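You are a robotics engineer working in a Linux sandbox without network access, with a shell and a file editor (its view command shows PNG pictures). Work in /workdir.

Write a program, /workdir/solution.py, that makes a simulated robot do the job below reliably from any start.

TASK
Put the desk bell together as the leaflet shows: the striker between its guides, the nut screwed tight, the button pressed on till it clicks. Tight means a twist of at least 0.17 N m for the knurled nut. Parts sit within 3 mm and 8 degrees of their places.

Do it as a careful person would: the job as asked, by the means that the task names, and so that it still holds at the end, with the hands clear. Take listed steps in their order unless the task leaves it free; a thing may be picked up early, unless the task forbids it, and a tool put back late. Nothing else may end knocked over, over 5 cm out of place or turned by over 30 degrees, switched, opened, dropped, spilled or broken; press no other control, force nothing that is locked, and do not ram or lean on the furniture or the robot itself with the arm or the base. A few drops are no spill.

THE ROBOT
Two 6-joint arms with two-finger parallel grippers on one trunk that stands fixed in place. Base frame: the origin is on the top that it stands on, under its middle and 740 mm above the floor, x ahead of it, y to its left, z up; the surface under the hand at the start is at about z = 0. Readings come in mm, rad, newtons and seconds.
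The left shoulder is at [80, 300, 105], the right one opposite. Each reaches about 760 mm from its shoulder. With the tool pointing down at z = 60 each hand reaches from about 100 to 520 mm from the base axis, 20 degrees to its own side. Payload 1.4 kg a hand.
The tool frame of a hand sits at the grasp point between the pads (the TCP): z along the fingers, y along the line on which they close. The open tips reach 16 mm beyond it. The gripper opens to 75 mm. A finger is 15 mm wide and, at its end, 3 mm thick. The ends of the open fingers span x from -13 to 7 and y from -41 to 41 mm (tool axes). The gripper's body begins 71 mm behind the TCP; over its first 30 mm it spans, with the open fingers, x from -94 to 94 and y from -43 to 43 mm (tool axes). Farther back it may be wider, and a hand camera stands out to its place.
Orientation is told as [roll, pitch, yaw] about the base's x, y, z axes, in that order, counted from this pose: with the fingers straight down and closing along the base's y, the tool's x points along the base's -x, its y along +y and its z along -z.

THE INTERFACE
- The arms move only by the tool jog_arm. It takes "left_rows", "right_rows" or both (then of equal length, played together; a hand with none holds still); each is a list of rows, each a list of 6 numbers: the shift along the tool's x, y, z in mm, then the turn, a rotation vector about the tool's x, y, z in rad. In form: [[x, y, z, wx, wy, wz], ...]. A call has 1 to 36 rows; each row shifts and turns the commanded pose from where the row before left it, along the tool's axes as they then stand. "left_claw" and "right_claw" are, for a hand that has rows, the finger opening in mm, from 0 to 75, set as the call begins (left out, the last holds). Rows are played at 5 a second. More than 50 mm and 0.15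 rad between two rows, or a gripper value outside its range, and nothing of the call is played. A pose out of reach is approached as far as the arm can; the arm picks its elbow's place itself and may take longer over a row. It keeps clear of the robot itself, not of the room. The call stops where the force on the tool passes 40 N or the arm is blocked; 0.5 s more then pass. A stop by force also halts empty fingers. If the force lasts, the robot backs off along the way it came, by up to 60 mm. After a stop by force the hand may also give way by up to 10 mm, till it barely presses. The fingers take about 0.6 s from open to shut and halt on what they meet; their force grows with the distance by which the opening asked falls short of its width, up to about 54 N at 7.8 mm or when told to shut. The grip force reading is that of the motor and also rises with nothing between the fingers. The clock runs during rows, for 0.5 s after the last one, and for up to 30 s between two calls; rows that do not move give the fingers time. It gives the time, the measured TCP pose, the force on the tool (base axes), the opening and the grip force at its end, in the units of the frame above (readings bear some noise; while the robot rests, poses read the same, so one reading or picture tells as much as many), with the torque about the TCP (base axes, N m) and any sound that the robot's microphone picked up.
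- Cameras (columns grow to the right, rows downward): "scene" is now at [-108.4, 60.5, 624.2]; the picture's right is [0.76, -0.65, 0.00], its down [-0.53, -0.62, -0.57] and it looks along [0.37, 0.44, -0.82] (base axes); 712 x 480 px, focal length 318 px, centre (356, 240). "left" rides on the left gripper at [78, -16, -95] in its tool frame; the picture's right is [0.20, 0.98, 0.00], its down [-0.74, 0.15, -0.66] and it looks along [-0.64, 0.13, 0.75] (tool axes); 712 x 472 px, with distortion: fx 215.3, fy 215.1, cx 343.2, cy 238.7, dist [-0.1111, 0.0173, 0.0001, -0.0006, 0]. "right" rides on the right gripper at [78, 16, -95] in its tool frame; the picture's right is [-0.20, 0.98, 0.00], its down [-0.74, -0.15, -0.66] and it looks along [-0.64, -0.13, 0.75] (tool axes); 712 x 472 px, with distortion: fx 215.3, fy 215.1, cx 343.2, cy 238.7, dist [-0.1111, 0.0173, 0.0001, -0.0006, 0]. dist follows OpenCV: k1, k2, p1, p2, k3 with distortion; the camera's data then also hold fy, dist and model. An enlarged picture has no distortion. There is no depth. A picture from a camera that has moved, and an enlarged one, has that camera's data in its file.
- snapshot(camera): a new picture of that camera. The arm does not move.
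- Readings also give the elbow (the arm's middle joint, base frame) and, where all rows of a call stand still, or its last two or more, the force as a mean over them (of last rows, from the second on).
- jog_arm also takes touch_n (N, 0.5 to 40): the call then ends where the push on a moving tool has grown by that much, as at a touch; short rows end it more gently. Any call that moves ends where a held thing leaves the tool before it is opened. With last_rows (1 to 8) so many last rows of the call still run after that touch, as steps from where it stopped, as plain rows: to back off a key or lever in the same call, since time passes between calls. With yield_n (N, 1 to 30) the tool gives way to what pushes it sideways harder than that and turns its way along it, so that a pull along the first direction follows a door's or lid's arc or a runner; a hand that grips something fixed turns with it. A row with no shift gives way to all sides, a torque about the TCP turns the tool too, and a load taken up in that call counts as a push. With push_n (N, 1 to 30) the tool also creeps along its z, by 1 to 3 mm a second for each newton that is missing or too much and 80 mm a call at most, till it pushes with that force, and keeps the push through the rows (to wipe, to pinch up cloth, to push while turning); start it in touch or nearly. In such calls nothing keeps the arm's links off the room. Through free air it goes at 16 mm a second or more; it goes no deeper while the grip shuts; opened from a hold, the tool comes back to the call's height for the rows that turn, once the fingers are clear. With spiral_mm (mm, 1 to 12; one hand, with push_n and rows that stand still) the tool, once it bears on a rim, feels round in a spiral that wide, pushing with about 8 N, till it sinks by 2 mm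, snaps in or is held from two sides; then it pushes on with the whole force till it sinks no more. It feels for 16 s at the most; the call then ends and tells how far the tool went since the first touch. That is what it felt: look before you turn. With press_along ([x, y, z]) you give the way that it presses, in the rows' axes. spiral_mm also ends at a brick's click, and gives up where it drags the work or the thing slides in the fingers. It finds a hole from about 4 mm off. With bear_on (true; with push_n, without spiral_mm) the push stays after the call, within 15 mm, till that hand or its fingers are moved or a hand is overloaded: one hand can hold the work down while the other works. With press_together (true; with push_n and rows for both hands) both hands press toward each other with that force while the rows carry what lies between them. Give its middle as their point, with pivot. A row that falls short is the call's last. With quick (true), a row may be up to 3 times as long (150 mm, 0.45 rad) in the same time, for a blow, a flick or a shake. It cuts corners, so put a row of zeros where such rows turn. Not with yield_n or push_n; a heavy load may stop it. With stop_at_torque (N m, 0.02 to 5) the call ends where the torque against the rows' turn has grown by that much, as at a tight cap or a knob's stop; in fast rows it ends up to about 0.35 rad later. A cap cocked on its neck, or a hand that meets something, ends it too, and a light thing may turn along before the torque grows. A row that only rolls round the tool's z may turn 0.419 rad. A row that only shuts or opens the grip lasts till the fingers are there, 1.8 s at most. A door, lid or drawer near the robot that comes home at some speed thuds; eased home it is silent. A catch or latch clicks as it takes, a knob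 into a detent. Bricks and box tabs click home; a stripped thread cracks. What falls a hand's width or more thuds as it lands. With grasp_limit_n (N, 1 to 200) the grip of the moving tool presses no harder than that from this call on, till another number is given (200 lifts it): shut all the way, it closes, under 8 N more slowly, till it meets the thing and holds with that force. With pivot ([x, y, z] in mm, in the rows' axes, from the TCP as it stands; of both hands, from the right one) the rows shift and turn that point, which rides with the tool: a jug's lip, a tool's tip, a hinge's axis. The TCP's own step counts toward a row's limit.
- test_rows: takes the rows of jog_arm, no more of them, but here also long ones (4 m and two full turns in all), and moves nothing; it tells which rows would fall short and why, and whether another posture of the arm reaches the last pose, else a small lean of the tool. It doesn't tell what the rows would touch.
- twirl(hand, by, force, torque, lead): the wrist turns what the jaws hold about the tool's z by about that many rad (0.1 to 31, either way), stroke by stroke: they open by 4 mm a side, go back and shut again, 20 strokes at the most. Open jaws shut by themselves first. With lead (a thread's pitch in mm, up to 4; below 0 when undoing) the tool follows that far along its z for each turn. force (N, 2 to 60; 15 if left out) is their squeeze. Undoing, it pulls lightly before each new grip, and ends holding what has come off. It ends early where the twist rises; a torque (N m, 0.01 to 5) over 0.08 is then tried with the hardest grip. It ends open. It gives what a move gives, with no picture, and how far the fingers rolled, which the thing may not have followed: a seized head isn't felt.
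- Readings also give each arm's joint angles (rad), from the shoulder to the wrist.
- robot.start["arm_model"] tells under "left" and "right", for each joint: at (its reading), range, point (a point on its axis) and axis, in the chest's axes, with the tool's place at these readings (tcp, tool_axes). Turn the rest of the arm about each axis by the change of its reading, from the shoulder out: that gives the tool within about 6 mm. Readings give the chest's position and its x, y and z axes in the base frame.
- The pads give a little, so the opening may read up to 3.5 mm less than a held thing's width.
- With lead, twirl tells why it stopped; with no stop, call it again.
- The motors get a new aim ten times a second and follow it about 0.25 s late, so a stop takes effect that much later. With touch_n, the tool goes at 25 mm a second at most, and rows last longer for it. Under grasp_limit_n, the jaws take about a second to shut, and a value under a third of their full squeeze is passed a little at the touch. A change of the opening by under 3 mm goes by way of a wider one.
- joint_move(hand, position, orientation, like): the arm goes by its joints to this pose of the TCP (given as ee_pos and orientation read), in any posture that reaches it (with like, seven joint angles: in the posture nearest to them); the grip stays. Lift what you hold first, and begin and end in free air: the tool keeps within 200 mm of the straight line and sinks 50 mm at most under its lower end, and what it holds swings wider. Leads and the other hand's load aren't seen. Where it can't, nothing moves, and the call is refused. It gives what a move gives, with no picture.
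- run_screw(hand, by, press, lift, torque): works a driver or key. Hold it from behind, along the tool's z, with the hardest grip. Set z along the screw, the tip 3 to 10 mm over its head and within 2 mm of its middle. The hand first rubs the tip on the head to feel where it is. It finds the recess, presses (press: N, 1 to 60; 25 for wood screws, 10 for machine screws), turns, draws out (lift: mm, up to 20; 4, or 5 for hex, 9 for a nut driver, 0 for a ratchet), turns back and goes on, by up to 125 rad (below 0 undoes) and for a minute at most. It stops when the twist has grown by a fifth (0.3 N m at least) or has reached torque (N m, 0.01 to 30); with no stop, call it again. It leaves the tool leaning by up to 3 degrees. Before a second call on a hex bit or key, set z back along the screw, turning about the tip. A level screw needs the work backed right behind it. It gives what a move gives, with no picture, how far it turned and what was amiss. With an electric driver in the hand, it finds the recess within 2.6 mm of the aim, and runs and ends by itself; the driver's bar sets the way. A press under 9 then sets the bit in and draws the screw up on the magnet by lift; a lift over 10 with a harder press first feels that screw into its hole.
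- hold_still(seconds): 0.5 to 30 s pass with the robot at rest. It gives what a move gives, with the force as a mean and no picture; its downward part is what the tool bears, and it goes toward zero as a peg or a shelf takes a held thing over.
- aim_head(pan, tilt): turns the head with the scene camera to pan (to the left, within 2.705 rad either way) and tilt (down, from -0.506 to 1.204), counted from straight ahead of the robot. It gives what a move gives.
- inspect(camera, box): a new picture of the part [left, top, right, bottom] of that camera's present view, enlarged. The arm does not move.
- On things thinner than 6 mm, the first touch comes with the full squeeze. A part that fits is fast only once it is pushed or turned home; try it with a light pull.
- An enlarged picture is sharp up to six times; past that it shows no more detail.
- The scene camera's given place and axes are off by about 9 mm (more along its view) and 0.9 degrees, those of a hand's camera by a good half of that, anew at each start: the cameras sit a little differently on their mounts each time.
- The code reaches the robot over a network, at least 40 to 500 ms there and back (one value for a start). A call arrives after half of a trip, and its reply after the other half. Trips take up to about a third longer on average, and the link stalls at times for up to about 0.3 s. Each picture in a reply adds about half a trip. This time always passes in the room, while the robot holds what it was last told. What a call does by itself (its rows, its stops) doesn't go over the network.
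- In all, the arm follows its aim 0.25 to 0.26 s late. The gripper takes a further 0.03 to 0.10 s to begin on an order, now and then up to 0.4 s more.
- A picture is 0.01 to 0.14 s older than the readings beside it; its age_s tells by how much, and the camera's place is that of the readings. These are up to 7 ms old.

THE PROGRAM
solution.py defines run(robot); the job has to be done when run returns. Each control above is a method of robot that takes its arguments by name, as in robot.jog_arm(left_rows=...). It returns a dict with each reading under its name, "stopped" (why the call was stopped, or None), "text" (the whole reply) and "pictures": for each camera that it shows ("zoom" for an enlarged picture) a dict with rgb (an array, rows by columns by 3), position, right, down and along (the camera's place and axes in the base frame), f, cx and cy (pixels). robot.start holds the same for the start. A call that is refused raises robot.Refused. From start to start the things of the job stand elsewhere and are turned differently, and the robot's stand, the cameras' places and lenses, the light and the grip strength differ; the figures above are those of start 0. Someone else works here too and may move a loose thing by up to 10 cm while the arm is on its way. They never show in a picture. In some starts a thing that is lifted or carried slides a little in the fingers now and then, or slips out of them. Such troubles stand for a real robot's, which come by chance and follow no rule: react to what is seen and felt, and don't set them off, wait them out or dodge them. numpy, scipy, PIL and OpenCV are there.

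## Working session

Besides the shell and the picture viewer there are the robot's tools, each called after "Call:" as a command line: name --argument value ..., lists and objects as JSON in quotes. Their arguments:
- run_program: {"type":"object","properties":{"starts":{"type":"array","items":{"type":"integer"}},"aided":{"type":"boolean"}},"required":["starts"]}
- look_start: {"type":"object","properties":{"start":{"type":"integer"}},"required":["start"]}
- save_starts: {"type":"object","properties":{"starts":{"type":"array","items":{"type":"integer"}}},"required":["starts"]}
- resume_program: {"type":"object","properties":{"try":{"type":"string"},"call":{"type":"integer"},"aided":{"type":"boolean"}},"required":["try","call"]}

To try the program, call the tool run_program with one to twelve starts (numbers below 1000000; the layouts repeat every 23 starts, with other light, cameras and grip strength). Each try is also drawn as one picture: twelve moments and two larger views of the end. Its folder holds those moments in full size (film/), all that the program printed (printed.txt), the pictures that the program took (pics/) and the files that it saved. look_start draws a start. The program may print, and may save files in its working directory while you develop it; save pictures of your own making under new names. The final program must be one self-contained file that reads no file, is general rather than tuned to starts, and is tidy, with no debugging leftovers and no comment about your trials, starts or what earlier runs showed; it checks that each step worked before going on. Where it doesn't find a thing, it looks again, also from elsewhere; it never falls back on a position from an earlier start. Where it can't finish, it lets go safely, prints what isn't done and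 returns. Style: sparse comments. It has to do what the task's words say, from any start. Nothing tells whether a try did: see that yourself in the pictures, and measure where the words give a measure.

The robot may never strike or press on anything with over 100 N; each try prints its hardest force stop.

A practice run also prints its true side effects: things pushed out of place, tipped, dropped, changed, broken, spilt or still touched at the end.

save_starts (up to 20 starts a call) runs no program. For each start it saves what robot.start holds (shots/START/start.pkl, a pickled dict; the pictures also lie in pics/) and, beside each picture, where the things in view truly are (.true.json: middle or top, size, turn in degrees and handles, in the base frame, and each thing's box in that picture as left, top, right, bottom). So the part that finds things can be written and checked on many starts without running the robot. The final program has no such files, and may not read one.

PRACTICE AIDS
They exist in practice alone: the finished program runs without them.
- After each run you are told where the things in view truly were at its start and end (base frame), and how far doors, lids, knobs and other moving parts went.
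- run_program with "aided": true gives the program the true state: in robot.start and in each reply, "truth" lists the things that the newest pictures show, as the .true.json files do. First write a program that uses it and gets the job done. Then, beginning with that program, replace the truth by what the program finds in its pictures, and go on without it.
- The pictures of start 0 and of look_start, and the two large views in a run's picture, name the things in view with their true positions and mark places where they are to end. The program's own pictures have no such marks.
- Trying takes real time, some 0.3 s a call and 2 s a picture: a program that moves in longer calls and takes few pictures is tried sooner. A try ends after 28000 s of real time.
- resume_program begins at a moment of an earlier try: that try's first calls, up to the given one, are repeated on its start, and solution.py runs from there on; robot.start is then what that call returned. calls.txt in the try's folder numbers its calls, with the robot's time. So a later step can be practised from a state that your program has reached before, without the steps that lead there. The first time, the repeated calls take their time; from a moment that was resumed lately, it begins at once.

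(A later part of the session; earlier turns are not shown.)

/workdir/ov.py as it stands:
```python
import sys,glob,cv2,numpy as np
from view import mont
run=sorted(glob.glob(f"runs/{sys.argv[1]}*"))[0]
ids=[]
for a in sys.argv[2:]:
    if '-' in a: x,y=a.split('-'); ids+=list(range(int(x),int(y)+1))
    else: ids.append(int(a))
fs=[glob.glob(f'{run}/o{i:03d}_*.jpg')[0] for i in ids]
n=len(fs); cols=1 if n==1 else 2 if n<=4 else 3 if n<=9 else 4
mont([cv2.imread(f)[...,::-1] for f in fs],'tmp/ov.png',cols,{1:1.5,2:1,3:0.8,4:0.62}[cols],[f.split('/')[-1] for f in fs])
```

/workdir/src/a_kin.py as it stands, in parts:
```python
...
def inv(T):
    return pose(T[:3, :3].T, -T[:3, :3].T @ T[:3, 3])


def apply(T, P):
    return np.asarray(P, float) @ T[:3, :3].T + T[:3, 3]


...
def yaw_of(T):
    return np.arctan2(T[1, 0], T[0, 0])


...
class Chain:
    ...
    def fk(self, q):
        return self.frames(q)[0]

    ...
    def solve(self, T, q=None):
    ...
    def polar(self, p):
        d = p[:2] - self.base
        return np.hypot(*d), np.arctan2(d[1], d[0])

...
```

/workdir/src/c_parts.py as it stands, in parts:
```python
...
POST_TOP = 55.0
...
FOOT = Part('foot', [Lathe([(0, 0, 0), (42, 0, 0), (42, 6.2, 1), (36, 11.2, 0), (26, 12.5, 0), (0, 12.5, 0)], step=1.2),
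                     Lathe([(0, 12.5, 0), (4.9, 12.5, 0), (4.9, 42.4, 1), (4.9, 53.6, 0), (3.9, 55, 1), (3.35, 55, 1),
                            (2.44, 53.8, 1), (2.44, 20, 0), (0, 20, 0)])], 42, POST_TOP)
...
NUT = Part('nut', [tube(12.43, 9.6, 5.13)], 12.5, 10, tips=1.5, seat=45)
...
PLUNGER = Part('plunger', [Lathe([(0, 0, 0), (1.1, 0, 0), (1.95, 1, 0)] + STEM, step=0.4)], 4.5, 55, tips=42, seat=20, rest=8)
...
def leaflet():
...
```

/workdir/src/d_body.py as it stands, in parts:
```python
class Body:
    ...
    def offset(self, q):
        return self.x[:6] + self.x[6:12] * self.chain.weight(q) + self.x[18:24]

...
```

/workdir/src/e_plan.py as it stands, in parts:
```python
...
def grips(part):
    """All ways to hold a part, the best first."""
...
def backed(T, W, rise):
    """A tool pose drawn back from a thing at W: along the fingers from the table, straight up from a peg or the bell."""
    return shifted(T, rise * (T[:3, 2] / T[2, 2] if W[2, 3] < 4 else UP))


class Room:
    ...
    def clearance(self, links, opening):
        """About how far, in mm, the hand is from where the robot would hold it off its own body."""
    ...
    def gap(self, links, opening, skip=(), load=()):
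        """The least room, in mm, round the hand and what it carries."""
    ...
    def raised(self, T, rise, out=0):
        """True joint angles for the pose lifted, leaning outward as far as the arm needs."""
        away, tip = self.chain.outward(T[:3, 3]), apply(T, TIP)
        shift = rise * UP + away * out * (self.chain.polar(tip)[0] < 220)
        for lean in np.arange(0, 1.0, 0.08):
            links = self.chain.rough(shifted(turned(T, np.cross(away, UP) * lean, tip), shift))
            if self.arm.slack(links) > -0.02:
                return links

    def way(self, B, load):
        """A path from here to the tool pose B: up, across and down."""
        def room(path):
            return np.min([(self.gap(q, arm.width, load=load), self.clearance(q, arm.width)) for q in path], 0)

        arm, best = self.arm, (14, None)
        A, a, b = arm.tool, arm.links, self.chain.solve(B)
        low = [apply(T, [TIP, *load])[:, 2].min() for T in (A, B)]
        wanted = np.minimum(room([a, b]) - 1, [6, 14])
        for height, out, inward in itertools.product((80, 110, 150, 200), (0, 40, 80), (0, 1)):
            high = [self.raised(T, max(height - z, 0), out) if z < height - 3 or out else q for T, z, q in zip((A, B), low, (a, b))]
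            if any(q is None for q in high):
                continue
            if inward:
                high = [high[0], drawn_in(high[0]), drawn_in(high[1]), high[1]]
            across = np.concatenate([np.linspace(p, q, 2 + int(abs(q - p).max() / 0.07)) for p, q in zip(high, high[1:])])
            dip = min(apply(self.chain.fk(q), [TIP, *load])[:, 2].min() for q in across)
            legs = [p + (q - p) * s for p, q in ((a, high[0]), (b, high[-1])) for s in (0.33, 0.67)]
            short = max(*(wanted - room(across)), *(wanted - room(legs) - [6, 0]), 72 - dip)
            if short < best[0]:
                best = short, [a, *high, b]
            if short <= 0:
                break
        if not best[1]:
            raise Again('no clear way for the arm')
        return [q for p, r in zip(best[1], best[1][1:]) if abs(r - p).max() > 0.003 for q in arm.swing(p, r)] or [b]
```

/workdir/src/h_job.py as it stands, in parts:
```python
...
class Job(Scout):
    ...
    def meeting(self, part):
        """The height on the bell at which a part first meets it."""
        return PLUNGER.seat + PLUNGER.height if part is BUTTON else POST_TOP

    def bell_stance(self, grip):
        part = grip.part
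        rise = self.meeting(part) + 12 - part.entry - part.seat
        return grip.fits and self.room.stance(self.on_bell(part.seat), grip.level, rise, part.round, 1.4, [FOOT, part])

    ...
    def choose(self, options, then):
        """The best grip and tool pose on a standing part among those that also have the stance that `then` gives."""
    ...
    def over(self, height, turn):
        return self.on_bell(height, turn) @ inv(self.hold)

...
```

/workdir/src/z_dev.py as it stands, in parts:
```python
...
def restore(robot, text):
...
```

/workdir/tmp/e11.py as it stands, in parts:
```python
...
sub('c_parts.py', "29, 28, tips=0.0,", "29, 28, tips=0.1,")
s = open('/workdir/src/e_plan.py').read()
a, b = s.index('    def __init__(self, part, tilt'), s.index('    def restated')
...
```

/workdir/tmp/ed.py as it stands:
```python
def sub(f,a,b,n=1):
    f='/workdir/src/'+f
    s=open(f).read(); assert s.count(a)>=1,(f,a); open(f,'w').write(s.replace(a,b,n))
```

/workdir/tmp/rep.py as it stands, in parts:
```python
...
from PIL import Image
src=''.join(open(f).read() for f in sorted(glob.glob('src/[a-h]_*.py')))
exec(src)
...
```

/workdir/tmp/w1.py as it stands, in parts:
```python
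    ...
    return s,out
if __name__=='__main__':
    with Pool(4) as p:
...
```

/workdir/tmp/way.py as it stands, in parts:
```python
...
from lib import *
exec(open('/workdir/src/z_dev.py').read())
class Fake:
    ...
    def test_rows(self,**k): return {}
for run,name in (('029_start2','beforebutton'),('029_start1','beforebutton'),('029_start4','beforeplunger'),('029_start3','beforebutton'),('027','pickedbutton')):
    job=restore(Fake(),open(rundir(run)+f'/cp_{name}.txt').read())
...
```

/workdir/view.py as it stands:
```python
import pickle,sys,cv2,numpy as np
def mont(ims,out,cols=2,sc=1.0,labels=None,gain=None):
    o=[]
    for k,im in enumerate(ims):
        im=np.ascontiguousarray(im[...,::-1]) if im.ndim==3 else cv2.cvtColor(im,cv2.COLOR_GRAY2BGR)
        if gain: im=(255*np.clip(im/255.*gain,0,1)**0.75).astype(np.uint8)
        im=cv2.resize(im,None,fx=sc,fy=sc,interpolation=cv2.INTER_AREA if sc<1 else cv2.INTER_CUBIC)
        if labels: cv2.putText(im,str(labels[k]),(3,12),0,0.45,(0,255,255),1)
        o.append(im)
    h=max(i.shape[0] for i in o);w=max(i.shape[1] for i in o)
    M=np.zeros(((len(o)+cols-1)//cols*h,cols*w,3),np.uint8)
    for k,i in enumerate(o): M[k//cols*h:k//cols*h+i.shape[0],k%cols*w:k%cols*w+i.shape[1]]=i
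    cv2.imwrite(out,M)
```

```bash
cd /workdir && cat > tmp/e13.py <<'EOF'
from ed import sub
sub('e_plan.py', '''        """True joint angles for the pose lifted, leaning outward as far as the arm needs."""''', '''        """True joint angles for the pose lifted and taken up to out mm toward the middle of the arm's reach, leaning as the arm needs."""''')
sub('e_plan.py', "away * out * (self.chain.polar(tip)[0] < 220)", "away * np.clip(290 - self.chain.polar(tip)[0], -out, out)")
sub('e_plan.py', "for height, out, inward in itertools.product((80, 110, 150, 200), (0, 40, 80), (0, 1)):", "for inward, height, out in itertools.product((0, 1), (80, 110, 150, 200), (0, 40, 80, 130)):")
EOF
./py tmp/e13.py; time OMP_NUM_THREADS=1 ./py tmp/w1.py | grep " "
cat > tmp/w2.py <<'EOF'
import pickle,base64,zlib,sys,re
src=''.join(open(f).read() for f in sorted(__import__('glob').glob('src/[a-h]_*.py')))+open('src/z_dev.py').read()
exec(src)
print=_print
Job.note=lambda *a:None
class Fake:
    class Refused(Exception): pass
    start=None
    def test_rows(self,**k): return {'text':''}
def load(run,cp): return restore(Fake(),open(f'runs/{run}/cp_{cp}.txt').read())
if __name__=='__main__':
  for run,cp,part in (('061_start410','beforeplunger',PLUNGER),('061_start409','beforenut',NUT)):
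    job=load(run,cp); arm=job.arm
    print('leaflet',job.room.leaflet[:3,3],np.degrees(yaw_of(job.room.leaflet)),job.bias)
    def put(q): arm.q=q-job.body.offset(q); arm.aim=arm.q.copy()
    arm.width=min(75,2*part.radius+16)
    grip,T=job.choose(grips(part),job.onward); W=T@grip.pose
    job.places.pop(part); job.grip=grip; arm.width=grip.width
    put(job.chain.solve(backed(T,W,26)))
    st=job.bell_stance(grip); turn=yaw_of(inv(job.places[FOOT])@st[1]@job.hold)
    B=job.over(max(job.meeting(part)-part.entry,POST_TOP)+11,turn)
    path=job.room.way(B,job.load())
    for q in path[::3]: print(apply(job.chain.fk(q)@job.hold,[0,0,0]),q,job.room.gap(q,arm.width,load=job.load()),job.room.clearance(q,arm.width))
EOF
./py tmp/w2.py
```

```text
0 str 80/35(0.1) spa 86/21(0.0) was 94/24(0.0) gon 84/32(0.0) nut 81/19(0.0) plu 93/24(0.0) but 86/16(0.0)
4 str 80/37(0.0) spa 84/17(0.0) gon 84/26(0.0) nut 88/16(0.0) but 89/25(0.0)
6 str 93/13(0.0) spa 88/26(0.0) was 114/22(0.0) gon 96/22(0.0) nut 82/19(0.0) plu 114/23(0.0) but 86/19(0.0)
7 str 81/29(0.0) spa 111/20(0.0) was 100/26(0.0) gon 80/32(0.0) nut 80/38(0.0) plu 101/21(0.0) but 86/26(0.0)
8 str 80/22(0.0) spa 89/39(0.0) was 83/32(0.0) gon 80/15(0.0) nut 80/18(0.0) plu 90/34(0.0) but 159/44(0.3)
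9 spa 83/14(0.0) was 92/16(0.0) gon 81/18(0.0) nut 79/39(0.1) plu 97/17(0.0) but 88/25(0.0)
10 str 82/12(0.0) spa 80/21(0.0) was 96/36(0.0) gon 83/20(0.0) nut 80/20(0.0) plu 100/32(0.0) but 154/16(0.2)
11 str 85/12(0.0) spa 83/13(0.0) gon 82/29(0.0) nut 90/16(0.0) but 99/22(0.0)
12 str 80/27(0.0) spa 100/20(0.0) was 86/16(0.0) gon 80/15(0.0) nut 85/17(0.0) plu 91/19(0.0) but 86/23(0.0)
14 str 162/23(0.2) spa 80/19(0.0) was 82/13(0.0) gon 94/20(0.0) nut 89/24(0.0) plu 80/15(0.0) but 101/23(0.0)
15 str 92/13(0.0) spa 80/19(0.0) was 91/21(0.0) gon 81/34(0.0) nut 82/22(0.0) plu 93/26(0.0) but 86/29(0.0)
16 str 84/35(0.0) spa 80/28(0.0) was 87/19(0.0) gon 80/16(0.0) nut 86/27(0.0) but 95/21(0.0)
18 str 86/13(0.0) spa 84/30(0.0) was 89/28(0.0) gon 80/18(0.0) nut 80/24(0.0) plu 98/19(0.0) but 85/13(0.0)
20 was 93/21(0.0) gon 84/29(0.0) nut 80/26(0.0) plu 103/29(0.0) but 86/27(0.0)
leaflet [628.13 181.33   0.  ] -130.60076326316596 [23.98 -2.78  0.  ]
[634.57 463.66  45.49] [-0.29  1.01  0.49  1.    1.52 -0.07] 56.00479537712225 185.79723605581748
[634.43 460.1   79.24] [-0.28  0.94  0.52  1.    1.53 -0.05] 72.37749622765304 185.84626406129237
[599.57 406.46  74.31] [-0.19  0.83  0.67  1.08  1.68  0.28] 42.97058423872443 184.8159888604379
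[540.37 343.6   73.64] [-0.04  0.67  0.92  1.21  1.93  0.81] 24.351594647289957 217.45963888318641
[494.57 318.88  78.15] [0.09 0.53 1.12 1.31 2.13 1.23] 18.361723442710456 227.49314952341365
[485.17 316.42  76.41] [0.11 0.5  1.18 1.32 2.18 1.33] 16.779462503035944 224.75495549979667
leaflet [508.8   63.41   0.  ] -130.9206795464544 [-14.95   5.18   0.  ]
[128.26 209.15  46.72] [ 0.68 -0.18  2.31  1.26  1.48  0.27] 26.975397653977616 19.784769970315622
[125.99 212.13 110.16] [ 0.65 -0.36  2.14  1.49  1.46  0.23] 30.746165460648328 29.581384580700828
[138.97 219.56 107.58] [ 0.65 -0.34  2.13  1.47  1.5   0.07] 17.311937165368086 27.314697269371166
[167.29 232.24 104.25] [ 0.65 -0.3   2.11  1.44  1.58 -0.25] 17.849407571194746 19.678877728687766
[206.38 243.19 103.5 ] [ 0.65 -0.25  2.09  1.4   1.68 -0.64] 48.06846718704952 62.57013950937444
[245.31 247.44 105.86] [ 0.65 -0.2   2.06  1.36  1.77 -1.01] 44.56104409568431 99.21749577289577
[272.64 246.58 108.8 ] [ 0.65 -0.17  2.04  1.33  1.84 -1.28] 48.303400808656036 122.6803175372882
[282.24 245.5  110.01] [ 0.65 -0.15  2.04  1.32  1.87 -1.38] 49.871055281871875 124.75166674748621
[282.2  245.46  66.14] [ 0.65 -0.13  2.19  1.14  1.87 -1.38] 5.999999999999943 113.66443784880673
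real	0m4.527s
user	0m8.525s
sys	0m0.074s
```

```bash
cd /workdir && ls -d runs/059* runs/060*; grep -l "plunger0" runs/05[5-9]*/log.txt runs/060*/log.txt; for f in $(grep -l "plunger0" runs/05[5-9]*/log.txt runs/060*/log.txt); do echo $f; grep -E "TRUTH|plunger" $f | grep -A40 TRUTH | head -50 | cut -c1-150; done
```

```text
runs/059_start303
runs/060_start303
runs/059_start303/log.txt
runs/059_start303/log.txt
TRUTH bell plunger [213.0, 527.0, 3.0] [9.0, 9.0, 55.0] 53.0
 855.6 lost plunger 0.000 [268.87 436.83 124.24]
 895.2 [48] match plunger0 0.668 [225.47 517.78   0.  ] True 0.983 [-0.16 -0.    0.01  0.1 ]
 895.2 [49] match plunger0 0.651 [224.71 516.98   0.  ] True 0.981 [-0.17 -0.    0.01  0.11]
 895.2 found left plunger0 0.668 [225.47 517.78   0.  ] -39.210
 909.4 [50] match plunger0 0.558 [222.93 516.83   0.  ] True 1.011 [-0.28 -0.1  -0.06  0.27]
 922.7 identify [('plunger0', 0.56)]
 922.7 [51] plunger 0.441 True [225.71 513.77  -0.1 ] -43.508 moved [ 2.78 -3.06 -0.1 ] sur 17.500 scale 0.968
 924.7 grip plunger0 -0.550 9.000 False [-0.46  0.3   2.14  0.9   2.08 -1.16]
 928.7 [52] plunger 0.514 True [225.85 516.41  -0.02] -41.341 moved [0.14 2.65 0.07] sur 15.118 scale 1.004
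 931.0 [53] plunger 0.516 True [225.75 516.59  -0.01] -41.224 moved [-0.1   0.17  0.01] sur 2.412 scale 1.003
 933.2 [54] plunger 0.529 True [225.51 516.88   0.  ] -41.278 moved [-0.24  0.29  0.02] sur 6.852 scale 1.005
 934.7 [55] plunger 0.518 True [225.57 516.94  -0.03] -40.711 moved [ 0.06  0.06 -0.04] sur 10.620 scale 0.989
 936.1 [56] plunger 0.516 True [225.51 516.99  -0.05] -40.724 moved [-0.06  0.05 -0.02] sur 5.655 scale 0.992
 937.5 [57] plunger 0.507 False [225.51 516.99  -0.05] -40.724 moved [0. 0. 0.] sur 33.795 scale 0.950
 937.5 [58] plunger 0.629 False [225.51 516.99  -0.05] -40.724 moved [0. 0. 0.] sur 52.486 scale 0.938
 937.5 AGAIN the plunger is not where it was
 948.4 [59] match plunger0 0.594 [227.19 511.45   0.  ] True 0.972 [-0.12 -0.16 -0.08  0.3 ]
 948.4 found left plunger0 0.594 [227.19 511.45   0.  ] -42.522
 972.2 AGAIN the plunger is not to be made out
 977.1 [60] match plunger0 0.577 [226.88 511.81   0.  ] True 1.016 [-0.25 -0.16 -0.08  0.28]
 977.1 found left plunger0 0.577 [226.88 511.81   0.  ] -42.784
1000.1 AGAIN the plunger is not to be made out
```

```bash
cd /workdir && ./py ov.py 059_start303 48 50 51 52 54 57 58 59 60
```

```text
(no output)
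```

View /workdir/tmp/ov.png

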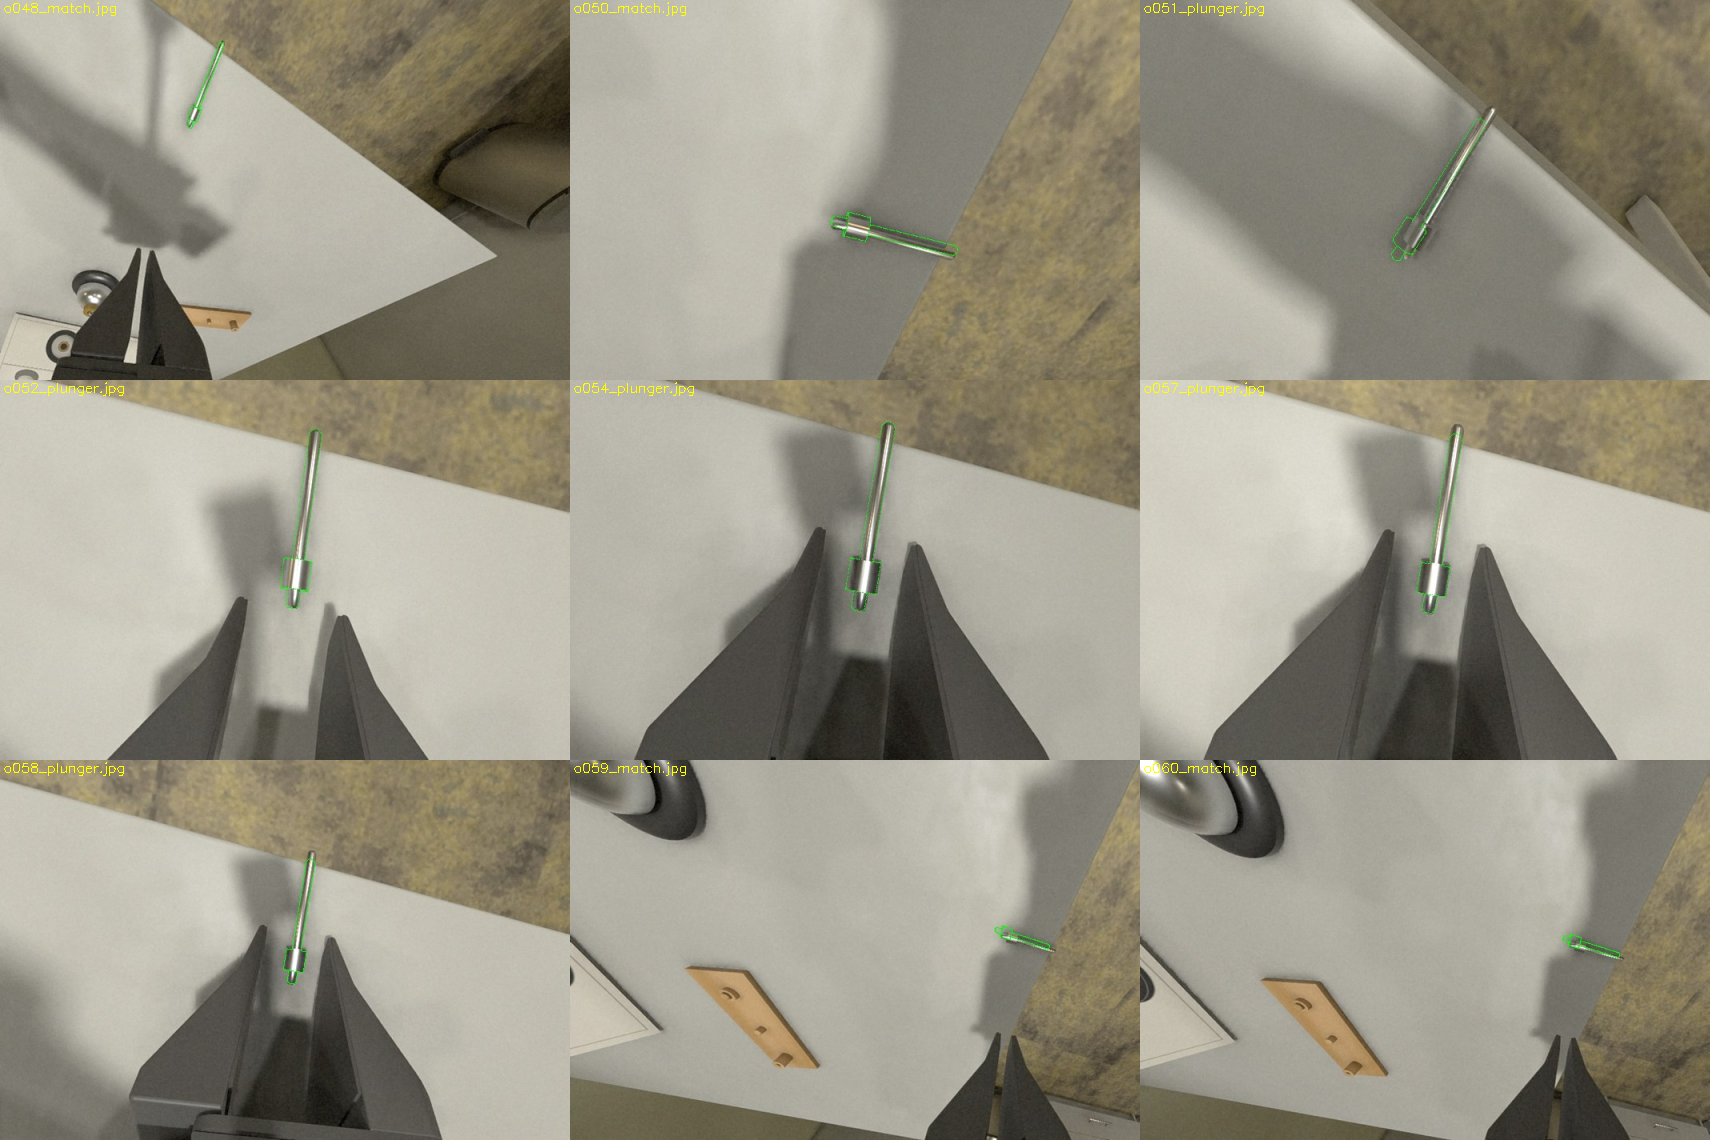

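```bash
cd /workdir && for f in $(grep -l "held thing left" runs/0[3-6]*/log.txt runs/0[3-6]*/printed.txt 2>/dev/null); do echo "== $f $(tail -1 $f | cut -c1-60)"; grep -E "held thing left| lost |found left" $f | grep -v TEXT | grep -A2 "held thing left" | cut -c1-110 | head -9; done
```

```text
== runs/054_start236/log.txt DONE
 223.8 SOUND/STOP jog_arm None stopped in row 9 (left hand): the held thing left the tool; the commanded pose 
 224.6 lost gong 26.300 [399.53 314.14 104.4 ]
 224.6 found left gong 0.694 [434.23 307.32  -0.  ] -0.000
== runs/054_start241/log.txt DONE
 108.2 SOUND/STOP jog_arm None stopped in row 9 (left hand): the held thing left the tool; the commanded pose 
 109.1 lost striker 0.000 [386.46 353.82  98.57]
 109.1 found left striker 0.684 [356.08 377.37  -0.  ] 31.259
== runs/054_start242/log.txt DONE
 178.8 SOUND/STOP jog_arm None stopped in row 8 (left hand): the held thing left the tool; the commanded pose 
 179.7 lost spacer 0.000 [570.55 423.18 115.41]
 179.7 found left spacer 0.789 [621.4  363.89   0.  ] 0.002
== runs/054_start245/log.txt DONE
 251.3 SOUND/STOP jog_arm None stopped in row 8 (left hand): the held thing left the tool; the commanded pose 
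 252.1 lost gong 27.900 [212.67 160.27  97.69]
 252.1 found left gong 0.663 [164.63 133.28  -0.  ] -0.000
== runs/054_start250/log.txt DONE
 269.8 SOUND/STOP jog_arm None stopped in row 9 (left hand): the held thing left the tool; the commanded pose 
 270.8 lost gong 24.800 [255.04  99.87  97.49]
 270.8 found left gong 0.664 [253.02  69.56  -0.  ] 0.000
== runs/054_start251/log.txt FAILED the striker is not to be found
 145.0 SOUND/STOP jog_arm None stopped in row 4 (left hand): the held thing left the tool; the commanded pose 
 147.2 lost striker 0.000 [271.92 246.1   76.14]
== runs/061_start401/log.txt DONE
 263.9 SOUND/STOP jog_arm None stopped in row 9 (left hand): the held thing left the tool; the commanded pose 
 264.7 lost gong 26.200 [198.01  89.01  95.04]
 269.9 found left gong 0.560 [188.99  43.5   -0.  ] 0.000
== runs/061_start407/log.txt DONE
 336.7 SOUND/STOP jog_arm None stopped in row 8 (left hand): the held thing left the tool; the commanded pose 
 337.6 lost nut 0.000 [258.51 323.72  95.51]
 343.4 found left nut 0.651 [220.85 287.46   0.  ] 0.001
 450.3 SOUND/STOP joint_move None stopped (left hand): the held thing left the tool; the commanded pose is now
 450.3 lost nut 0.300 [334.18 260.96  85.8 ]
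 500.3 found left nut 0.728 [246.54 231.44   0.  ] -0.002
== runs/061_start409/log.txt DONE
 316.6 SOUND/STOP jog_arm thud stopped in row 26 (left hand): the held thing left the tool; the commanded pose
 317.6 lost nut 1.000 [252.95 190.09 205.4 ]
 322.8 found left nut 0.822 [266.35  23.16   0.  ] -0.000
== runs/061_start410/log.txt FAILED the plunger is not to be made out
 756.9 SOUND/STOP jog_arm thud, thud stopped in row 27 (left hand): the held thing left the tool; the commande
 757.9 lost plunger 0.000 [282.48 252.49 211.67]
 848.2 found left plunger0 0.711 [471.09 160.2    0.  ] 54.867
```

```bash
cd /workdir && sed -n '/ 337.6 lost/,$p' runs/061_start407/log.txt | grep -vE "match|\] foot 0.[5-9]|held nut 0.[5-9]|centred|regrip" | cut -c1-170 | head -90
```

```text
 337.6 lost nut 0.000 [258.51 323.72  95.51]
 343.4 found left nut 0.651 [220.85 287.46   0.  ] 0.001
 367.0 identify [('nut', 0.76), ('nut', 0.73), ('nut', 0.68)]
 367.0 [113] nut 0.678 True [221.96 286.88   0.01] -0.000 moved [ 0.45 -0.4   0.01] sur 0.152 scale 1.003
 369.3 grip nut 0 25.000 False [ 0.02 -0.16  2.42  0.89  1.57  0.22]
 375.2 [114] nut 0.799 True [220.86 287.34   0.02] -168.750 moved [-1.1   0.46  0.01] sur 2.406 scale 1.004
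 378.0 [115] nut 0.804 True [220.92 287.34   0.05] -168.750 moved [ 0.06 -0.    0.03] sur 2.229 scale 1.006
 380.6 [116] nut 0.807 True [220.75 287.39   0.07] -168.750 moved [-0.16  0.05  0.02] sur 0.729 scale 1.005
 380.6 miss [0.79 0.26 0.03] 0.101
 380.6 before [-0.85 -0.1   0.03]
 383.8 shut 23.700 18.900
 396.1 aside [ 1.24 -0.06] gap 3.393 lean [0.08 0.12]
 403.1 aside [-0.31 -0.68] gap 3.187 lean [-0.33 -0.03]
 413.1 aside [-0.41 -0.13] gap 3.380 lean [-0.31  0.18]
 415.3 entered [ 0.33  0.26 -5.09] [-1.9, 0.6, -0.1]
 415.3 seated [ 0.2   0.44 50.14] 45.000 [-1.9, 0.6, -0.1]
 420.6 [132] on bell nut 0.759 [-0.09 -0.1  44.56] [-0.29  0.06 44.77] [0.51 0.71 0.  ]
 428.8 [135] on bell nut 0.701 [-0.05  0.04 44.69] [-0.22 -0.11 44.21] [ 0.44  0.11 -0.  ]
 428.8 AGAIN the nut does not sit right
 433.2 grip nutover 0.720 25.000 False [ 0.11 -0.4   2.52  0.31  1.5  -0.08]
 436.7 [136] nut 0.794 True [341.45 260.22  43.46] 167.694 moved [-3.59  1.12 -1.22] sur 0.000 scale 1.000
 439.4 [137] nut 0.833 True [340.93 259.63  44.11] 167.694 moved [-0.52 -0.58  0.66] sur 11.630 scale 0.996
 442.1 [138] nut 0.828 True [341.38 259.59  43.87] 167.694 moved [ 0.46 -0.04 -0.24] sur 0.289 scale 0.996
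 442.1 miss [-2.1   0.49 -1.65] 0.027
 443.8 [139] nut 0.838 True [341.55 259.65  43.68] 167.694 moved [ 0.17  0.06 -0.18] sur 4.479 scale 0.997
 443.8 miss [-1.7   0.32 -0.5 ] -0.052
 443.8 before [ 1.78  0.05 -0.48]
 447.1 shut 23.700 18.800
 450.3 SOUND/STOP joint_move None stopped (left hand): the held thing left the tool; the commanded pose is now the measured one
 450.3 TEXT joint_move ['stopped (left hand): the held thing left the tool; the commanded pose is now the measured one']
 450.3 AGAIN the nut is not held as it was
 450.3 lost nut 0.300 [334.18 260.96  85.8 ]
 452.6 [142] on bell nut 0.253 [ 0.82 -0.89 54.1 ] [ 3.18  1.13 55.16] [ 0.38 -1.8   0.  ]
 458.1 [145] on bell nut 0.309 [-0.15  0.12 44.69] [-0.09  0.37 45.13] [0.52 0.8  0.  ]
 463.4 [148] on bell nut 0.327 [-0.29 -0.08 43.48] [-0.69  1.18 46.12] [-0.02  0.59  0.  ]
 468.4 [151] on bell nut 0.297 [ 0.27  0.47 43.58] [-0.03  0.74 44.15] [1.1  0.32 0.  ]
 472.9 [154] on bell nut 0.267 [-0.77 -0.49 45.18] [-0.44 -0.52 44.82] [ 2.17 -1.14 -0.  ]
 479.1 [157] on bell nut 0.373 [ 0.04 -0.03 44.52] [-0.68 -1.03 41.44] [-0.43  0.8   0.  ]
 484.7 [160] on bell nut 0.213 [ 0.2   1.24 45.65] [ 0.53  1.53 45.77] [ 2.48 -1.8   0.  ]
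 489.3 [163] on bell nut 0.266 [-0.71 -0.88 47.78] [-1.25 -0.52 46.57] [-0.25  0.38 -0.  ]
 489.3 AGAIN the nut does not sit right
 500.3 found left nut 0.728 [246.54 231.44   0.  ] -0.002
 522.3 identify [('nut', 0.7), ('nut', 0.79), ('nut', 0.69)]
 522.3 [178] nut 0.690 True [247.   230.8    0.01] 0.000 moved [0.01 0.6  0.01] sur 0.087 scale 1.002
 524.5 grip nut 0 25.000 False [ 0.36 -0.01  2.28  0.87  1.57 -0.03]
 530.1 [179] nut 0.745 True [246.45 230.73  -0.01] 157.500 moved [-0.55 -0.07 -0.02] sur 1.622 scale 1.003
 532.8 [180] nut 0.799 True [246.41 230.14  -0.03] 157.500 moved [-0.04 -0.59 -0.02] sur 18.879 scale 1.005
 535.5 [181] nut 0.823 True [246.27 230.53  -0.02] 157.500 moved [-0.14  0.39  0.02] sur 7.014 scale 1.002
 535.5 miss [-0.39  0.16  0.21] 0.004
 535.5 before [ 0.43 -0.01  0.21]
 538.6 shut 23.700 18.800
 551.9 aside [-0.44 -0.22] gap 6.182 lean [-0.33  0.1 ]
 553.9 entered [-0.22  0.19 -5.24] [-3.2, 0.3, 0.8]
 553.9 seated [-0.3   0.25 49.92] 45.000 [-3.2, 0.3, 0.8]
 559.0 [193] on bell nut 0.749 [ 0.05  0.06 49.42] [-0.36  0.38 49.94] [ 0.58  0.93 -0.  ]
 560.9 sweep 0 4.000
 577.7 [197] on bell nut 0.745 [-0.01 -0.02 50.03] [-0.8   0.24 50.79] [0.79 1.32 0.  ]
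 609.2 twists [0, -0.06, 0.12, 0.14, 0.2, 0.24, 0.23, 0.2, 0.24, 0.2, 0.27, 0.24, 0.26, 0.26, 0.27, 0.27, 0.27, 0.27] [2.3, -1.5, 17.5] 23.700
 625.5 [200] on bell nut 0.740 [ 0.01  0.03 49.09] [-0.65  0.24 49.72] [ 0.61  1.16 -0.  ]
 642.9 twists [0, -0.05, 0.1, 0.11, 0.12, 0.18, 0.17] [0.8, -2.4, 18.2] 23.100
 659.4 [203] on bell nut 0.766 [ 0.01  0.03 48.3 ] [-0.82  0.3  49.12] [ 0.71  1.24 -0.  ]
 675.1 twists [0, 0.01, 0.09, 0.1, 0.16, 0.16, 0.2] [1.3, -0.3, 19.0] 23.700
 691.3 [206] on bell nut 0.755 [ 0.    0.01 47.53] [-0.74  0.28 48.27] [0.86 1.09 0.  ]
 712.3 twists [0, -0.01, 0.13, 0.11, 0.16, 0.21, 0.27, 0.25, 0.26, 0.22] [1.6, -1.5, 17.6] 23.700
 728.6 [209] on bell nut 0.741 [ 0.01  0.04 46.68] [-0.69  0.26 47.38] [ 0.55  1.02 -0.  ]
 747.1 twists [0, -0.03, 0.05, 0.13, 0.12, 0.17, 0.14] [0.5, -0.4, 18.1] 22.800
 763.3 [212] on bell nut 0.720 [-0.01 -0.02 45.9 ] [-1.12  0.27 47.11] [0.05 0.97 0.  ]
 797.7 twists [0, -0.03, 0.1, 0.09, 0.06, 0.06, 0.08, 0.1, 0.14, 0.12, 0.14, 0.14, 0.16, 0.17, 0.22, 0.16] [1.4, -0.1, 16.8] 23.700
 814.0 [215] on bell nut 0.739 [-0.   -0.   45.14] [-0.77  0.17 45.95] [-0.06  0.93 -0.  ]
 836.5 twists [0, -0.02, 0.09, 0.08, 0.09, 0.1, 0.2, 0.24, 0.35, 0.36, 0.36] [-1.9, 0.2, 15.9] 23.700
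 842.4 [217] on bell nut 0.789 [ 0.05 -0.03 44.41] [ 0.12  0.11 44.56] [ 0.44 -0.18 -0.  ]
checkpoint beforeplunger after call 581
 849.3 [218] plunger 0.760 True [558.35 465.04   8.03] 0.010 moved [-3.49  1.03  0.03] sur 1.061 scale 1.005
 849.3 grip plunger 0.380 9.000 False [-0.32  0.88  0.79  1.09  1.6   0.07]
 852.0 [219] plunger 0.717 True [560.49 464.96   8.08] -157.490 moved [ 2.14 -0.08  0.05] sur 27.552 scale 1.004
 854.8 [220] plunger 0.711 True [559.84 465.37   8.08] -157.490 moved [-0.65  0.41 -0.  ] sur 21.290 scale 1.001
 857.5 [221] plunger 0.718 True [559.4  465.37   8.07] -157.490 moved [-0.44 -0.   -0.01] sur 2.722 scale 1.004
 857.5 miss [-0.2   0.26  1.26] 0.320
 857.5 before [-0.06 -0.28  1.25]
 860.6 shut 7.800 24.900
 863.1 [222] held plunger 0.706 d [-1.11 -0.15  0.75] [-0.42 -0.26  0.  ] y 0.152 scale 0.996
 869.2 [223] held plunger 0.631 d [-0.97 -0.06 -0.54] [-0.21 -0.36 -0.  ] y 0.180 scale 0.992
 872.7 [225] held plunger 0.683 d [-2.04 -0.26 -1.05] [ 0.12 -0.27 -0.  ] y 0.352 scale 0.984
 872.7 aside [ 2.04 -1.26] gap 4.772 lean [0.3  0.17]
 890.4 [227] held plunger 0.689 d [-1.43 -0.39 -0.91] [ 0.9  -0.25 -0.  ] y 0.505 scale 0.988
 890.4 aside [ 0.76 -0.42] gap 4.778 lean [-0.59  0.74]
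 896.2 [229] held plunger 0.653 d [-1.12 -0.23 -0.63] [ 0.14 -0.04  0.  ] y 0.550 scale 0.991
 896.2 aside [ 0.09 -0.4 ] gap 4.666 lean [-0.8   0.85]
 898.7 [231] held plunger 0.730 d [-0.09  0.   -0.06] [-0.04 -0.2   0.  ] y 0.407 scale 0.999
 898.7 entered [ 0.41  0.24 -9.84] [-2.6, 2.0, -0.8]
```

```bash
cd /workdir && sed -n '/beforeplunger/,$p' runs/061_start401/log.txt | grep -vE "match|\] foot 0.[5-9]|held nut 0.[5-9]|centred|regrip" | cut -c1-260 | head -90
```

```text
checkpoint beforeplunger after call 469
 606.6 [155] plunger 0.565 True [460.9  371.51   8.02] 0.009 moved [-0.55  5.64  0.02] sur 0.459 scale 1.004
 606.6 grip plunger 0.120 9.000 False [-0.18  0.6   1.27  1.16  1.57  0.02]
 608.8 [156] plunger 0.661 True [460.73 371.35   8.01] -168.741 moved [-0.18 -0.16 -0.  ] sur 0.402 scale 1.000
 611.0 [157] plunger 0.664 True [460.61 370.93   8.01] -168.741 moved [-0.12 -0.42 -0.  ] sur 8.889 scale 1.001
 613.1 [158] plunger 0.522 True [460.81 370.97   8.  ] -168.741 moved [ 0.2   0.04 -0.01] sur 0.578 scale 0.995
 613.1 miss [-1.21 -0.07  0.54] 0.167
 613.1 before [ 1.64 -0.24  0.56]
 616.1 shut 7.600 30.900
 618.3 [159] held plunger 0.546 d [0.41 0.14 0.63] [-0.14 -0.12 -0.  ] y -0.140 scale 1.005
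 623.2 [160] held plunger 0.520 d [-1.74 -0.05 -2.12] [-0.01 -0.6  -0.  ] y -0.028 scale 0.981
 625.8 [162] held plunger 0.590 d [-4.09 -0.78 -4.42] [ 0.54 -0.72  0.  ] y 0.531 scale 0.959
 625.8 aside [-1.39  0.66] gap 3.589 lean [0.03 0.93]
 633.4 [164] held plunger 0.581 d [-2.78 -0.44 -3.13] [ 0.   -0.55 -0.  ] y 0.439 scale 0.972
 633.4 aside [-0.1  -0.38] gap 2.689 lean [0.7  0.99]
 635.2 [166] held plunger 0.604 d [-0.55 -0.21 -0.72] [ 0.11 -0.27  0.  ] y 0.300 scale 0.994
 635.2 entered [-0.11 -0.24 -7.81] [-1.2, -0.1, -0.1]
 637.5 [168] held plunger 0.764 d [ 0.22 -0.06  0.23] [-0.46 -0.24  0.  ] y 0.289 scale 1.002
 637.5 seated [-0.02 -0.3  19.61] 20.000 [2.9, -1.3, 1.8]
 641.7 [171] on bell plunger 0.714 [-0.04 -0.21 19.86] [ 1.39 -0.53 21.33] [-0.1 -0.4  0. ]
checkpoint beforebutton after call 506
 651.3 [172] button 0.797 True [ 39.74 160.48  -0.02] -0.000 moved [-0.48 -6.32 -0.02] sur 0.560 scale 0.994
 651.3 grip button -0.150 16 False [ 1.67 -0.08  2.38  0.99  1.56  0.1 ]
 657.2 TEXT jog_arm ['the left forearm leant on something, up to 10 N']
 658.0 TEXT joint_move ['the left forearm leant on something, up to 9 N']
 658.0 [173] button 0.700 True [ 38.65 161.04   0.01] 90.000 moved [-1.09  0.56  0.02] sur 8.807 scale 1.009
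 659.0 TEXT jog_arm ["left hand out of reach, approached as far as the arm can: row 1 (row 1: the arm would meet the robot's body; short by 6.0 mm and 0.0 rad)", 'the left forearm leant on something, up to 5 N']
 659.8 TEXT joint_move ['the left forearm leant on something, up to 6 N']
 659.8 AGAIN the arm was stopped
 661.9 grip button -0.300 16 True [1.45 0.06 2.32 1.06 1.36 0.01]
 667.4 TEXT jog_arm ["left hand out of reach, approached as far as the arm can: row 7 (row 7: the arm would meet the robot's body; short by 4.0 mm and 0.0 rad)"]
 667.4 [174] button 0.751 True [ 38.89 161.95   0.02] 101.250 moved [0.25 0.91 0.01] sur 5.603 scale 1.003
 669.6 [175] button 0.731 True [ 38.88 161.63   0.03] 101.250 moved [-0.02 -0.33  0.01] sur 3.505 scale 1.001
 671.7 [176] button 0.616 True [ 38.69 161.56   0.03] 101.250 moved [-0.18 -0.06  0.  ] sur 5.992 scale 1.001
 671.7 miss [-0.74  3.83 -2.57] 0.029
 673.1 [177] button 0.612 True [ 38.79 161.65   0.04] 101.250 moved [0.1  0.09 0.01] sur 5.734 scale 1.003
 673.1 miss [-0.97  3.85 -2.55] -0.172
 674.4 [178] button 0.628 True [ 38.75 161.6    0.04] 101.250 moved [-0.04 -0.05  0.  ] sur 4.336 scale 1.001
 674.4 miss [-0.75  4.1  -2.54] 0.094
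 675.8 [179] button 0.647 True [ 38.75 161.58   0.04] 101.250 moved [-0.   -0.02 -0.  ] sur 0.611 scale 1.000
 675.8 before [ 4.09  0.02 -2.37]
 678.3 shut 14.700 38.700
 678.3 [180] held button 0.543 d [-0.46 -0.74 -0.12] [10.89  0.32  0.02] y -0.130 scale 0.999
 680.8 [181] held button 0.541 d [0.22 0.17 1.51] [0.07 0.28 0.  ] y -0.304 scale 1.011
 689.0 [182] held button 0.578 d [ 0.48 -0.38  1.48] [-0.75 -0.2  -0.  ] y 0.191 scale 1.010
 691.6 [184] held button 0.603 d [-0.27  0.29 -0.73] [-0.19  0.5  -0.  ] y 0.030 scale 0.995
 691.6 aside [-1.09 -0.27] gap 4.484 lean [-0.19 -0.6 ]
 695.1 [186] held button 0.653 d [-0.14 -0.06 -0.46] [-0.14  0.4   0.  ] y 0.037 scale 0.997
 695.1 aside [-0.61 -0.32] gap 3.984 lean [-0.03 -1.05]
 710.5 [188] held button 0.646 d [-0.16 -0.04 -0.37] [-0.03  0.35 -0.  ] y 0.041 scale 0.997
 710.5 aside [-0.61 -0.19] gap 4.433 lean [-0.14 -1.42]
 712.6 [190] held button 0.647 d [-0.06 -0.02 -0.28] [0.03 0.15 0.  ] y 0.029 scale 0.998
 712.6 aside [-0.42  0.17] gap 4.691 lean [-0.12 -1.38]
 714.5 [192] held button 0.586 d [-0.11 -0.07 -0.53] [1.   0.21 0.  ] y 0.082 scale 0.996
 714.5 entered [ 0.12 -0.2  -4.77] [-1.8, 1.2, 1.5]
 716.2 press 6 [-0.2, -1.1, 1.6] [-2.82 -0.04 74.25] False
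 717.1 press 11 [1.2, -0.8, 7.4] [-3.78  0.73 71.96] False
 718.1 press 16 [0.0, -1.5, 13.0] [-4.68  1.06 71.93] False
 720.1 [194] held button 0.602 d [-0.07 -0.05 -0.28] [-0.01  0.15  0.  ] y 0.081 scale 0.998
 720.1 seated [-1.89 -0.04 66.7 ] 69.000 [-0.4, -1.0, 1.0]
 724.0 [197] on bell button 0.769 [-0.07  0.07 70.48] [-0.58 -0.38 67.55] [ 0.69 -0.21 -0.  ]
 735.2 press 6 [-0.7, 0.3, 1.5] [ 0.57  0.26 82.18] False
 736.2 SOUND/STOP jog_arm snap None
 736.2 press 11 [0.5, 0.9, 7.6] [-0.6   0.95 81.76] True
DONE
```

```bash
cd /workdir && grep -c "leant" runs/0[4-6]*/log.txt | grep -v ":0"; grep -h "leant" runs/0[4-6]*/log.txt | cut -c1-140 | head -20; echo; for f in runs/05[24]*/log.txt runs/061*/log.txt; do grep -B2 "checkpoint beforeplunger" $f | grep "on bell nut" | awk -v f=$f '{s=$0; sub(/.*on bell nut /,"",s); print substr(f,6,12), substr(s,1,30)}'; grep twists $f | tail -1 | cut -c15-150; done
```

```text
runs/061_start401/log.txt:4
 657.2 TEXT jog_arm ['the left forearm leant on something, up to 10 N']
 658.0 TEXT joint_move ['the left forearm leant on something, up to 9 N']
 659.0 TEXT jog_arm ["left hand out of reach, approached as far as the arm can: row 1 (row 1: the arm would meet the robot's body; short by 
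 659.8 TEXT joint_move ['the left forearm leant on something, up to 6 N']

054_start233 0.849 [ 0.    0.   44.43] [ 0.
[0, -0.02, 0.07, 0.04, 0.06, 0.15, 0.34, 0.41, 0.29, 0.61] [-2.0, -0.7, 16.9] 22.800
054_start236 0.819 [-0.   -0.   44.36] [-0.
[0, 0.02, 0.08, 0.11, 0.1, 0.25, 0.26, 0.32, 0.44] [-1.1, -0.7, 17.9] 23.000
054_start237 0.865 [ 0.01  0.01 44.41] [ 0.
[0, 0.06, 0.07, 0.11, 0.09, 0.23, 0.28, 0.32, 0.45] [-2.3, -0.4, 18.4] 23.000
054_start241 0.898 [ 0.   -0.   44.46] [ 0.
[0, 0.03, 0.1, 0.08, 0.1, 0.26, 0.25, 0.36, 0.43] [-3.7, 0.4, 18.8] 22.800
054_start242 0.814 [ 0.01  0.01 44.31] [-0.
[0, -0.05, 0.11, 0.12, 0.13, 0.2, 0.27, 0.3, 0.38, 0.46] [-0.8, 1.2, 18.2] 23.000
054_start243 0.747 [-0.    0.01 44.47] [-0.
[0, -0.03, 0.03, 0.07, 0.07, 0.23, 0.26, 0.37, 0.43] [-1.8, -2.8, 18.2] 23.500
054_start245 0.874 [ 0.01 -0.   44.4 ] [-0.
[0, -0.04, 0.05, 0.09, 0.13, 0.2, 0.29, 0.37, 0.4, 0.48] [-2.8, 0.5, 17.1] 22.800
054_start249 0.864 [ 0.    0.01 44.44] [-0.
[0, 0.04, 0.13, 0.08, 0.11, 0.17, 0.35, 0.39, 0.49] [-0.6, 0.3, 21.3] 22.900
054_start250 0.830 [-0.    0.01 44.4 ] [-0.
[0, 0.06, 0.07, 0.07, 0.12, 0.22, 0.26, 0.28, 0.41, 0.48] [-1.4, -0.2, 17.3] 23.500
054_start261 0.856 [-0.    0.   44.42] [ 0.
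[0, 0.02, 0.09, 0.06, 0.1, 0.22, 0.25, 0.32, 0.39, 0.5] [-0.9, 3.6, 19.7] 22.800
054_start267 0.796 [ 0.01  0.01 44.45] [ 0.
[0, -0.04, 0.08, 0.11, 0.13, 0.18, 0.41, 0.49] [-0.9, 3.6, 17.0] 23.500
061_start400 0.818 [ 0.01 -0.01 44.42] [ 0.
[0, 0.01, 0.1, 0.07, 0.05, 0.19, 0.31, 0.41, 0.5] [0.2, 1.9, 17.5] 22.900
061_start401 0.774 [-0.04 -0.03 44.27] [-0.
[0, 0.01, 0.13, 0.1, 0.12, 0.21, 0.29, 0.35, 0.46] [-0.1, 1.8, 20.4] 23.700
061_start403 0.831 [ 0.01  0.01 44.4 ] [-0.
[0, 0.02, 0.12, 0.04, 0.07, 0.17, 0.31, 0.45] [-2.8, 1.3, 19.8] 23.400
061_start404 0.773 [-0.01  0.01 44.48] [-0.
[0, -0.01, 0.07, 0.09, 0.09, 0.21, 0.28, 0.32, 0.43] [-3.1, -3.3, 17.1] 23.600
061_start405 0.797 [ 0.01 -0.02 44.42] [-0.
[0, -0.04, 0.37, 0.45] [-4.0, 2.7, 15.3] 23.500
061_start406 0.852 [-0.01  0.01 44.47] [-0.
[0, -0.04, 0.02, 0.06, 0.05, 0.1, 0.28, 0.34, 0.44] [-1.7, 0.1, 16.7] 23.600
061_start407 0.789 [ 0.05 -0.03 44.41] [ 0.
[0, -0.02, 0.09, 0.08, 0.09, 0.1, 0.2, 0.24, 0.35, 0.36, 0.36] [-1.9, 0.2, 15.9] 23.700
061_start408 0.854 [-0.01  0.01 44.41] [-0.
[0, 0.03, 0.09, 0.06, 0.09, 0.2, 0.22, 0.22, 0.37, 0.47] [-2.8, -1.2, 18.7] 23.400
061_start409 0.837 [ 0.01 -0.   44.4 ] [-0.
[0, -0.02, 0.08, 0.09, 0.06, 0.15, 0.31, 0.35, 0.42, 0.56] [-1.7, 1.7, 17.5] 22.800
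061_start410 0.832 [-0.01 -0.   44.44] [-0.
[0, 0.03, 0.12, 0.08, 0.11, 0.16, 0.34, 0.45] [-4.0, -0.7, 21.6] 23.600
061_start411 0.869 [ 0.   -0.   44.42] [-0.
[0, 0.02, 0.08, 0.11, 0.07, 0.22, 0.25, 0.3, 0.39, 0.55] [-2.6, 1.7, 17.7] 23.500
```

```bash
cd /workdir && ls runs/061_start401/film | head -20; ./py ov.py 061_start401 172 173 174 179; git status 2>/dev/null | head -3; ls -la src tmp/e12.py tmp/e13.py
```

```text
00_0s.png
01_31s.png
02_55s.png
03_94s.png
04_133s.png
05_167s.png
06_237s.png
07_299s.png
08_420s.png
09_583s.png
10_651s.png
11_746s.png
-rw-r--r-- 1 agent agent 1496 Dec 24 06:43 tmp/e12.py
-rw-r--r-- 1 agent agent  614 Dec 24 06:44 tmp/e13.py

src:
total 188
drwxr-xr-x 2 agent agent  4096 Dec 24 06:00 .
drwxr-xr-x 8 agent agent  4096 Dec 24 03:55 ..
-rw-r--r-- 1 agent agent  4939 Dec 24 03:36 a_kin.py
-rw-r--r-- 1 agent agent 12187 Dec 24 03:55 b_vis.py
-rw-r--r-- 1 agent agent  6462 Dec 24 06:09 c_parts.py
-rw-r--r-- 1 agent agent 12879 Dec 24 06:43 d_body.py
-rw-r--r-- 1 agent agent 10442 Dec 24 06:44 e_plan.py
-rw-r--r-- 1 agent agent 12441 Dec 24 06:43 f_eye.py
-rw-r--r-- 1 agent agent  8601 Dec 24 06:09 g_scout.py
-rw-r--r-- 1 agent agent 26066 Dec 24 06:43 h_job.py
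-rw-r--r-- 1 agent agent   252 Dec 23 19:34 t1.py
-rw-r--r-- 1 agent agent   628 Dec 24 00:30 t10.py
-rw-r--r-- 1 agent agent  1299 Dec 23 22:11 t11.py
-rw-r--r-- 1 agent agent  1593 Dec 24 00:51 t12.py
-rw-r--r-- 1 agent agent   484 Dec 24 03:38 t13.py
-rw-r--r-- 1 agent agent  3509 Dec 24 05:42 t14.py
-rw-r--r-- 1 agent agent   603 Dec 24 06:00 t15.py
-rw-r--r-- 1 agent agent  2522 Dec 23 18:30 t2.py
-rw-r--r-- 1 agent agent  2606 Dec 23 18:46 t3.py
-rw-r--r-- 1 agent agent  1461 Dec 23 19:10 t4.py
-rw-r--r-- 1 agent agent   986 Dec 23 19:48 t5.py
-rw-r--r-- 1 agent agent  2035 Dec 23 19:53 t6.py
-rw-r--r-- 1 agent agent  1550 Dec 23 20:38 t7.py
-rw-r--r-- 1 agent agent  1533 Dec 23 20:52 t8.py
-rw-r--r-- 1 agent agent   299 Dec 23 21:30 t9.py
-rw-r--r-- 1 agent agent  4223 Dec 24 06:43 z_dev.py
```

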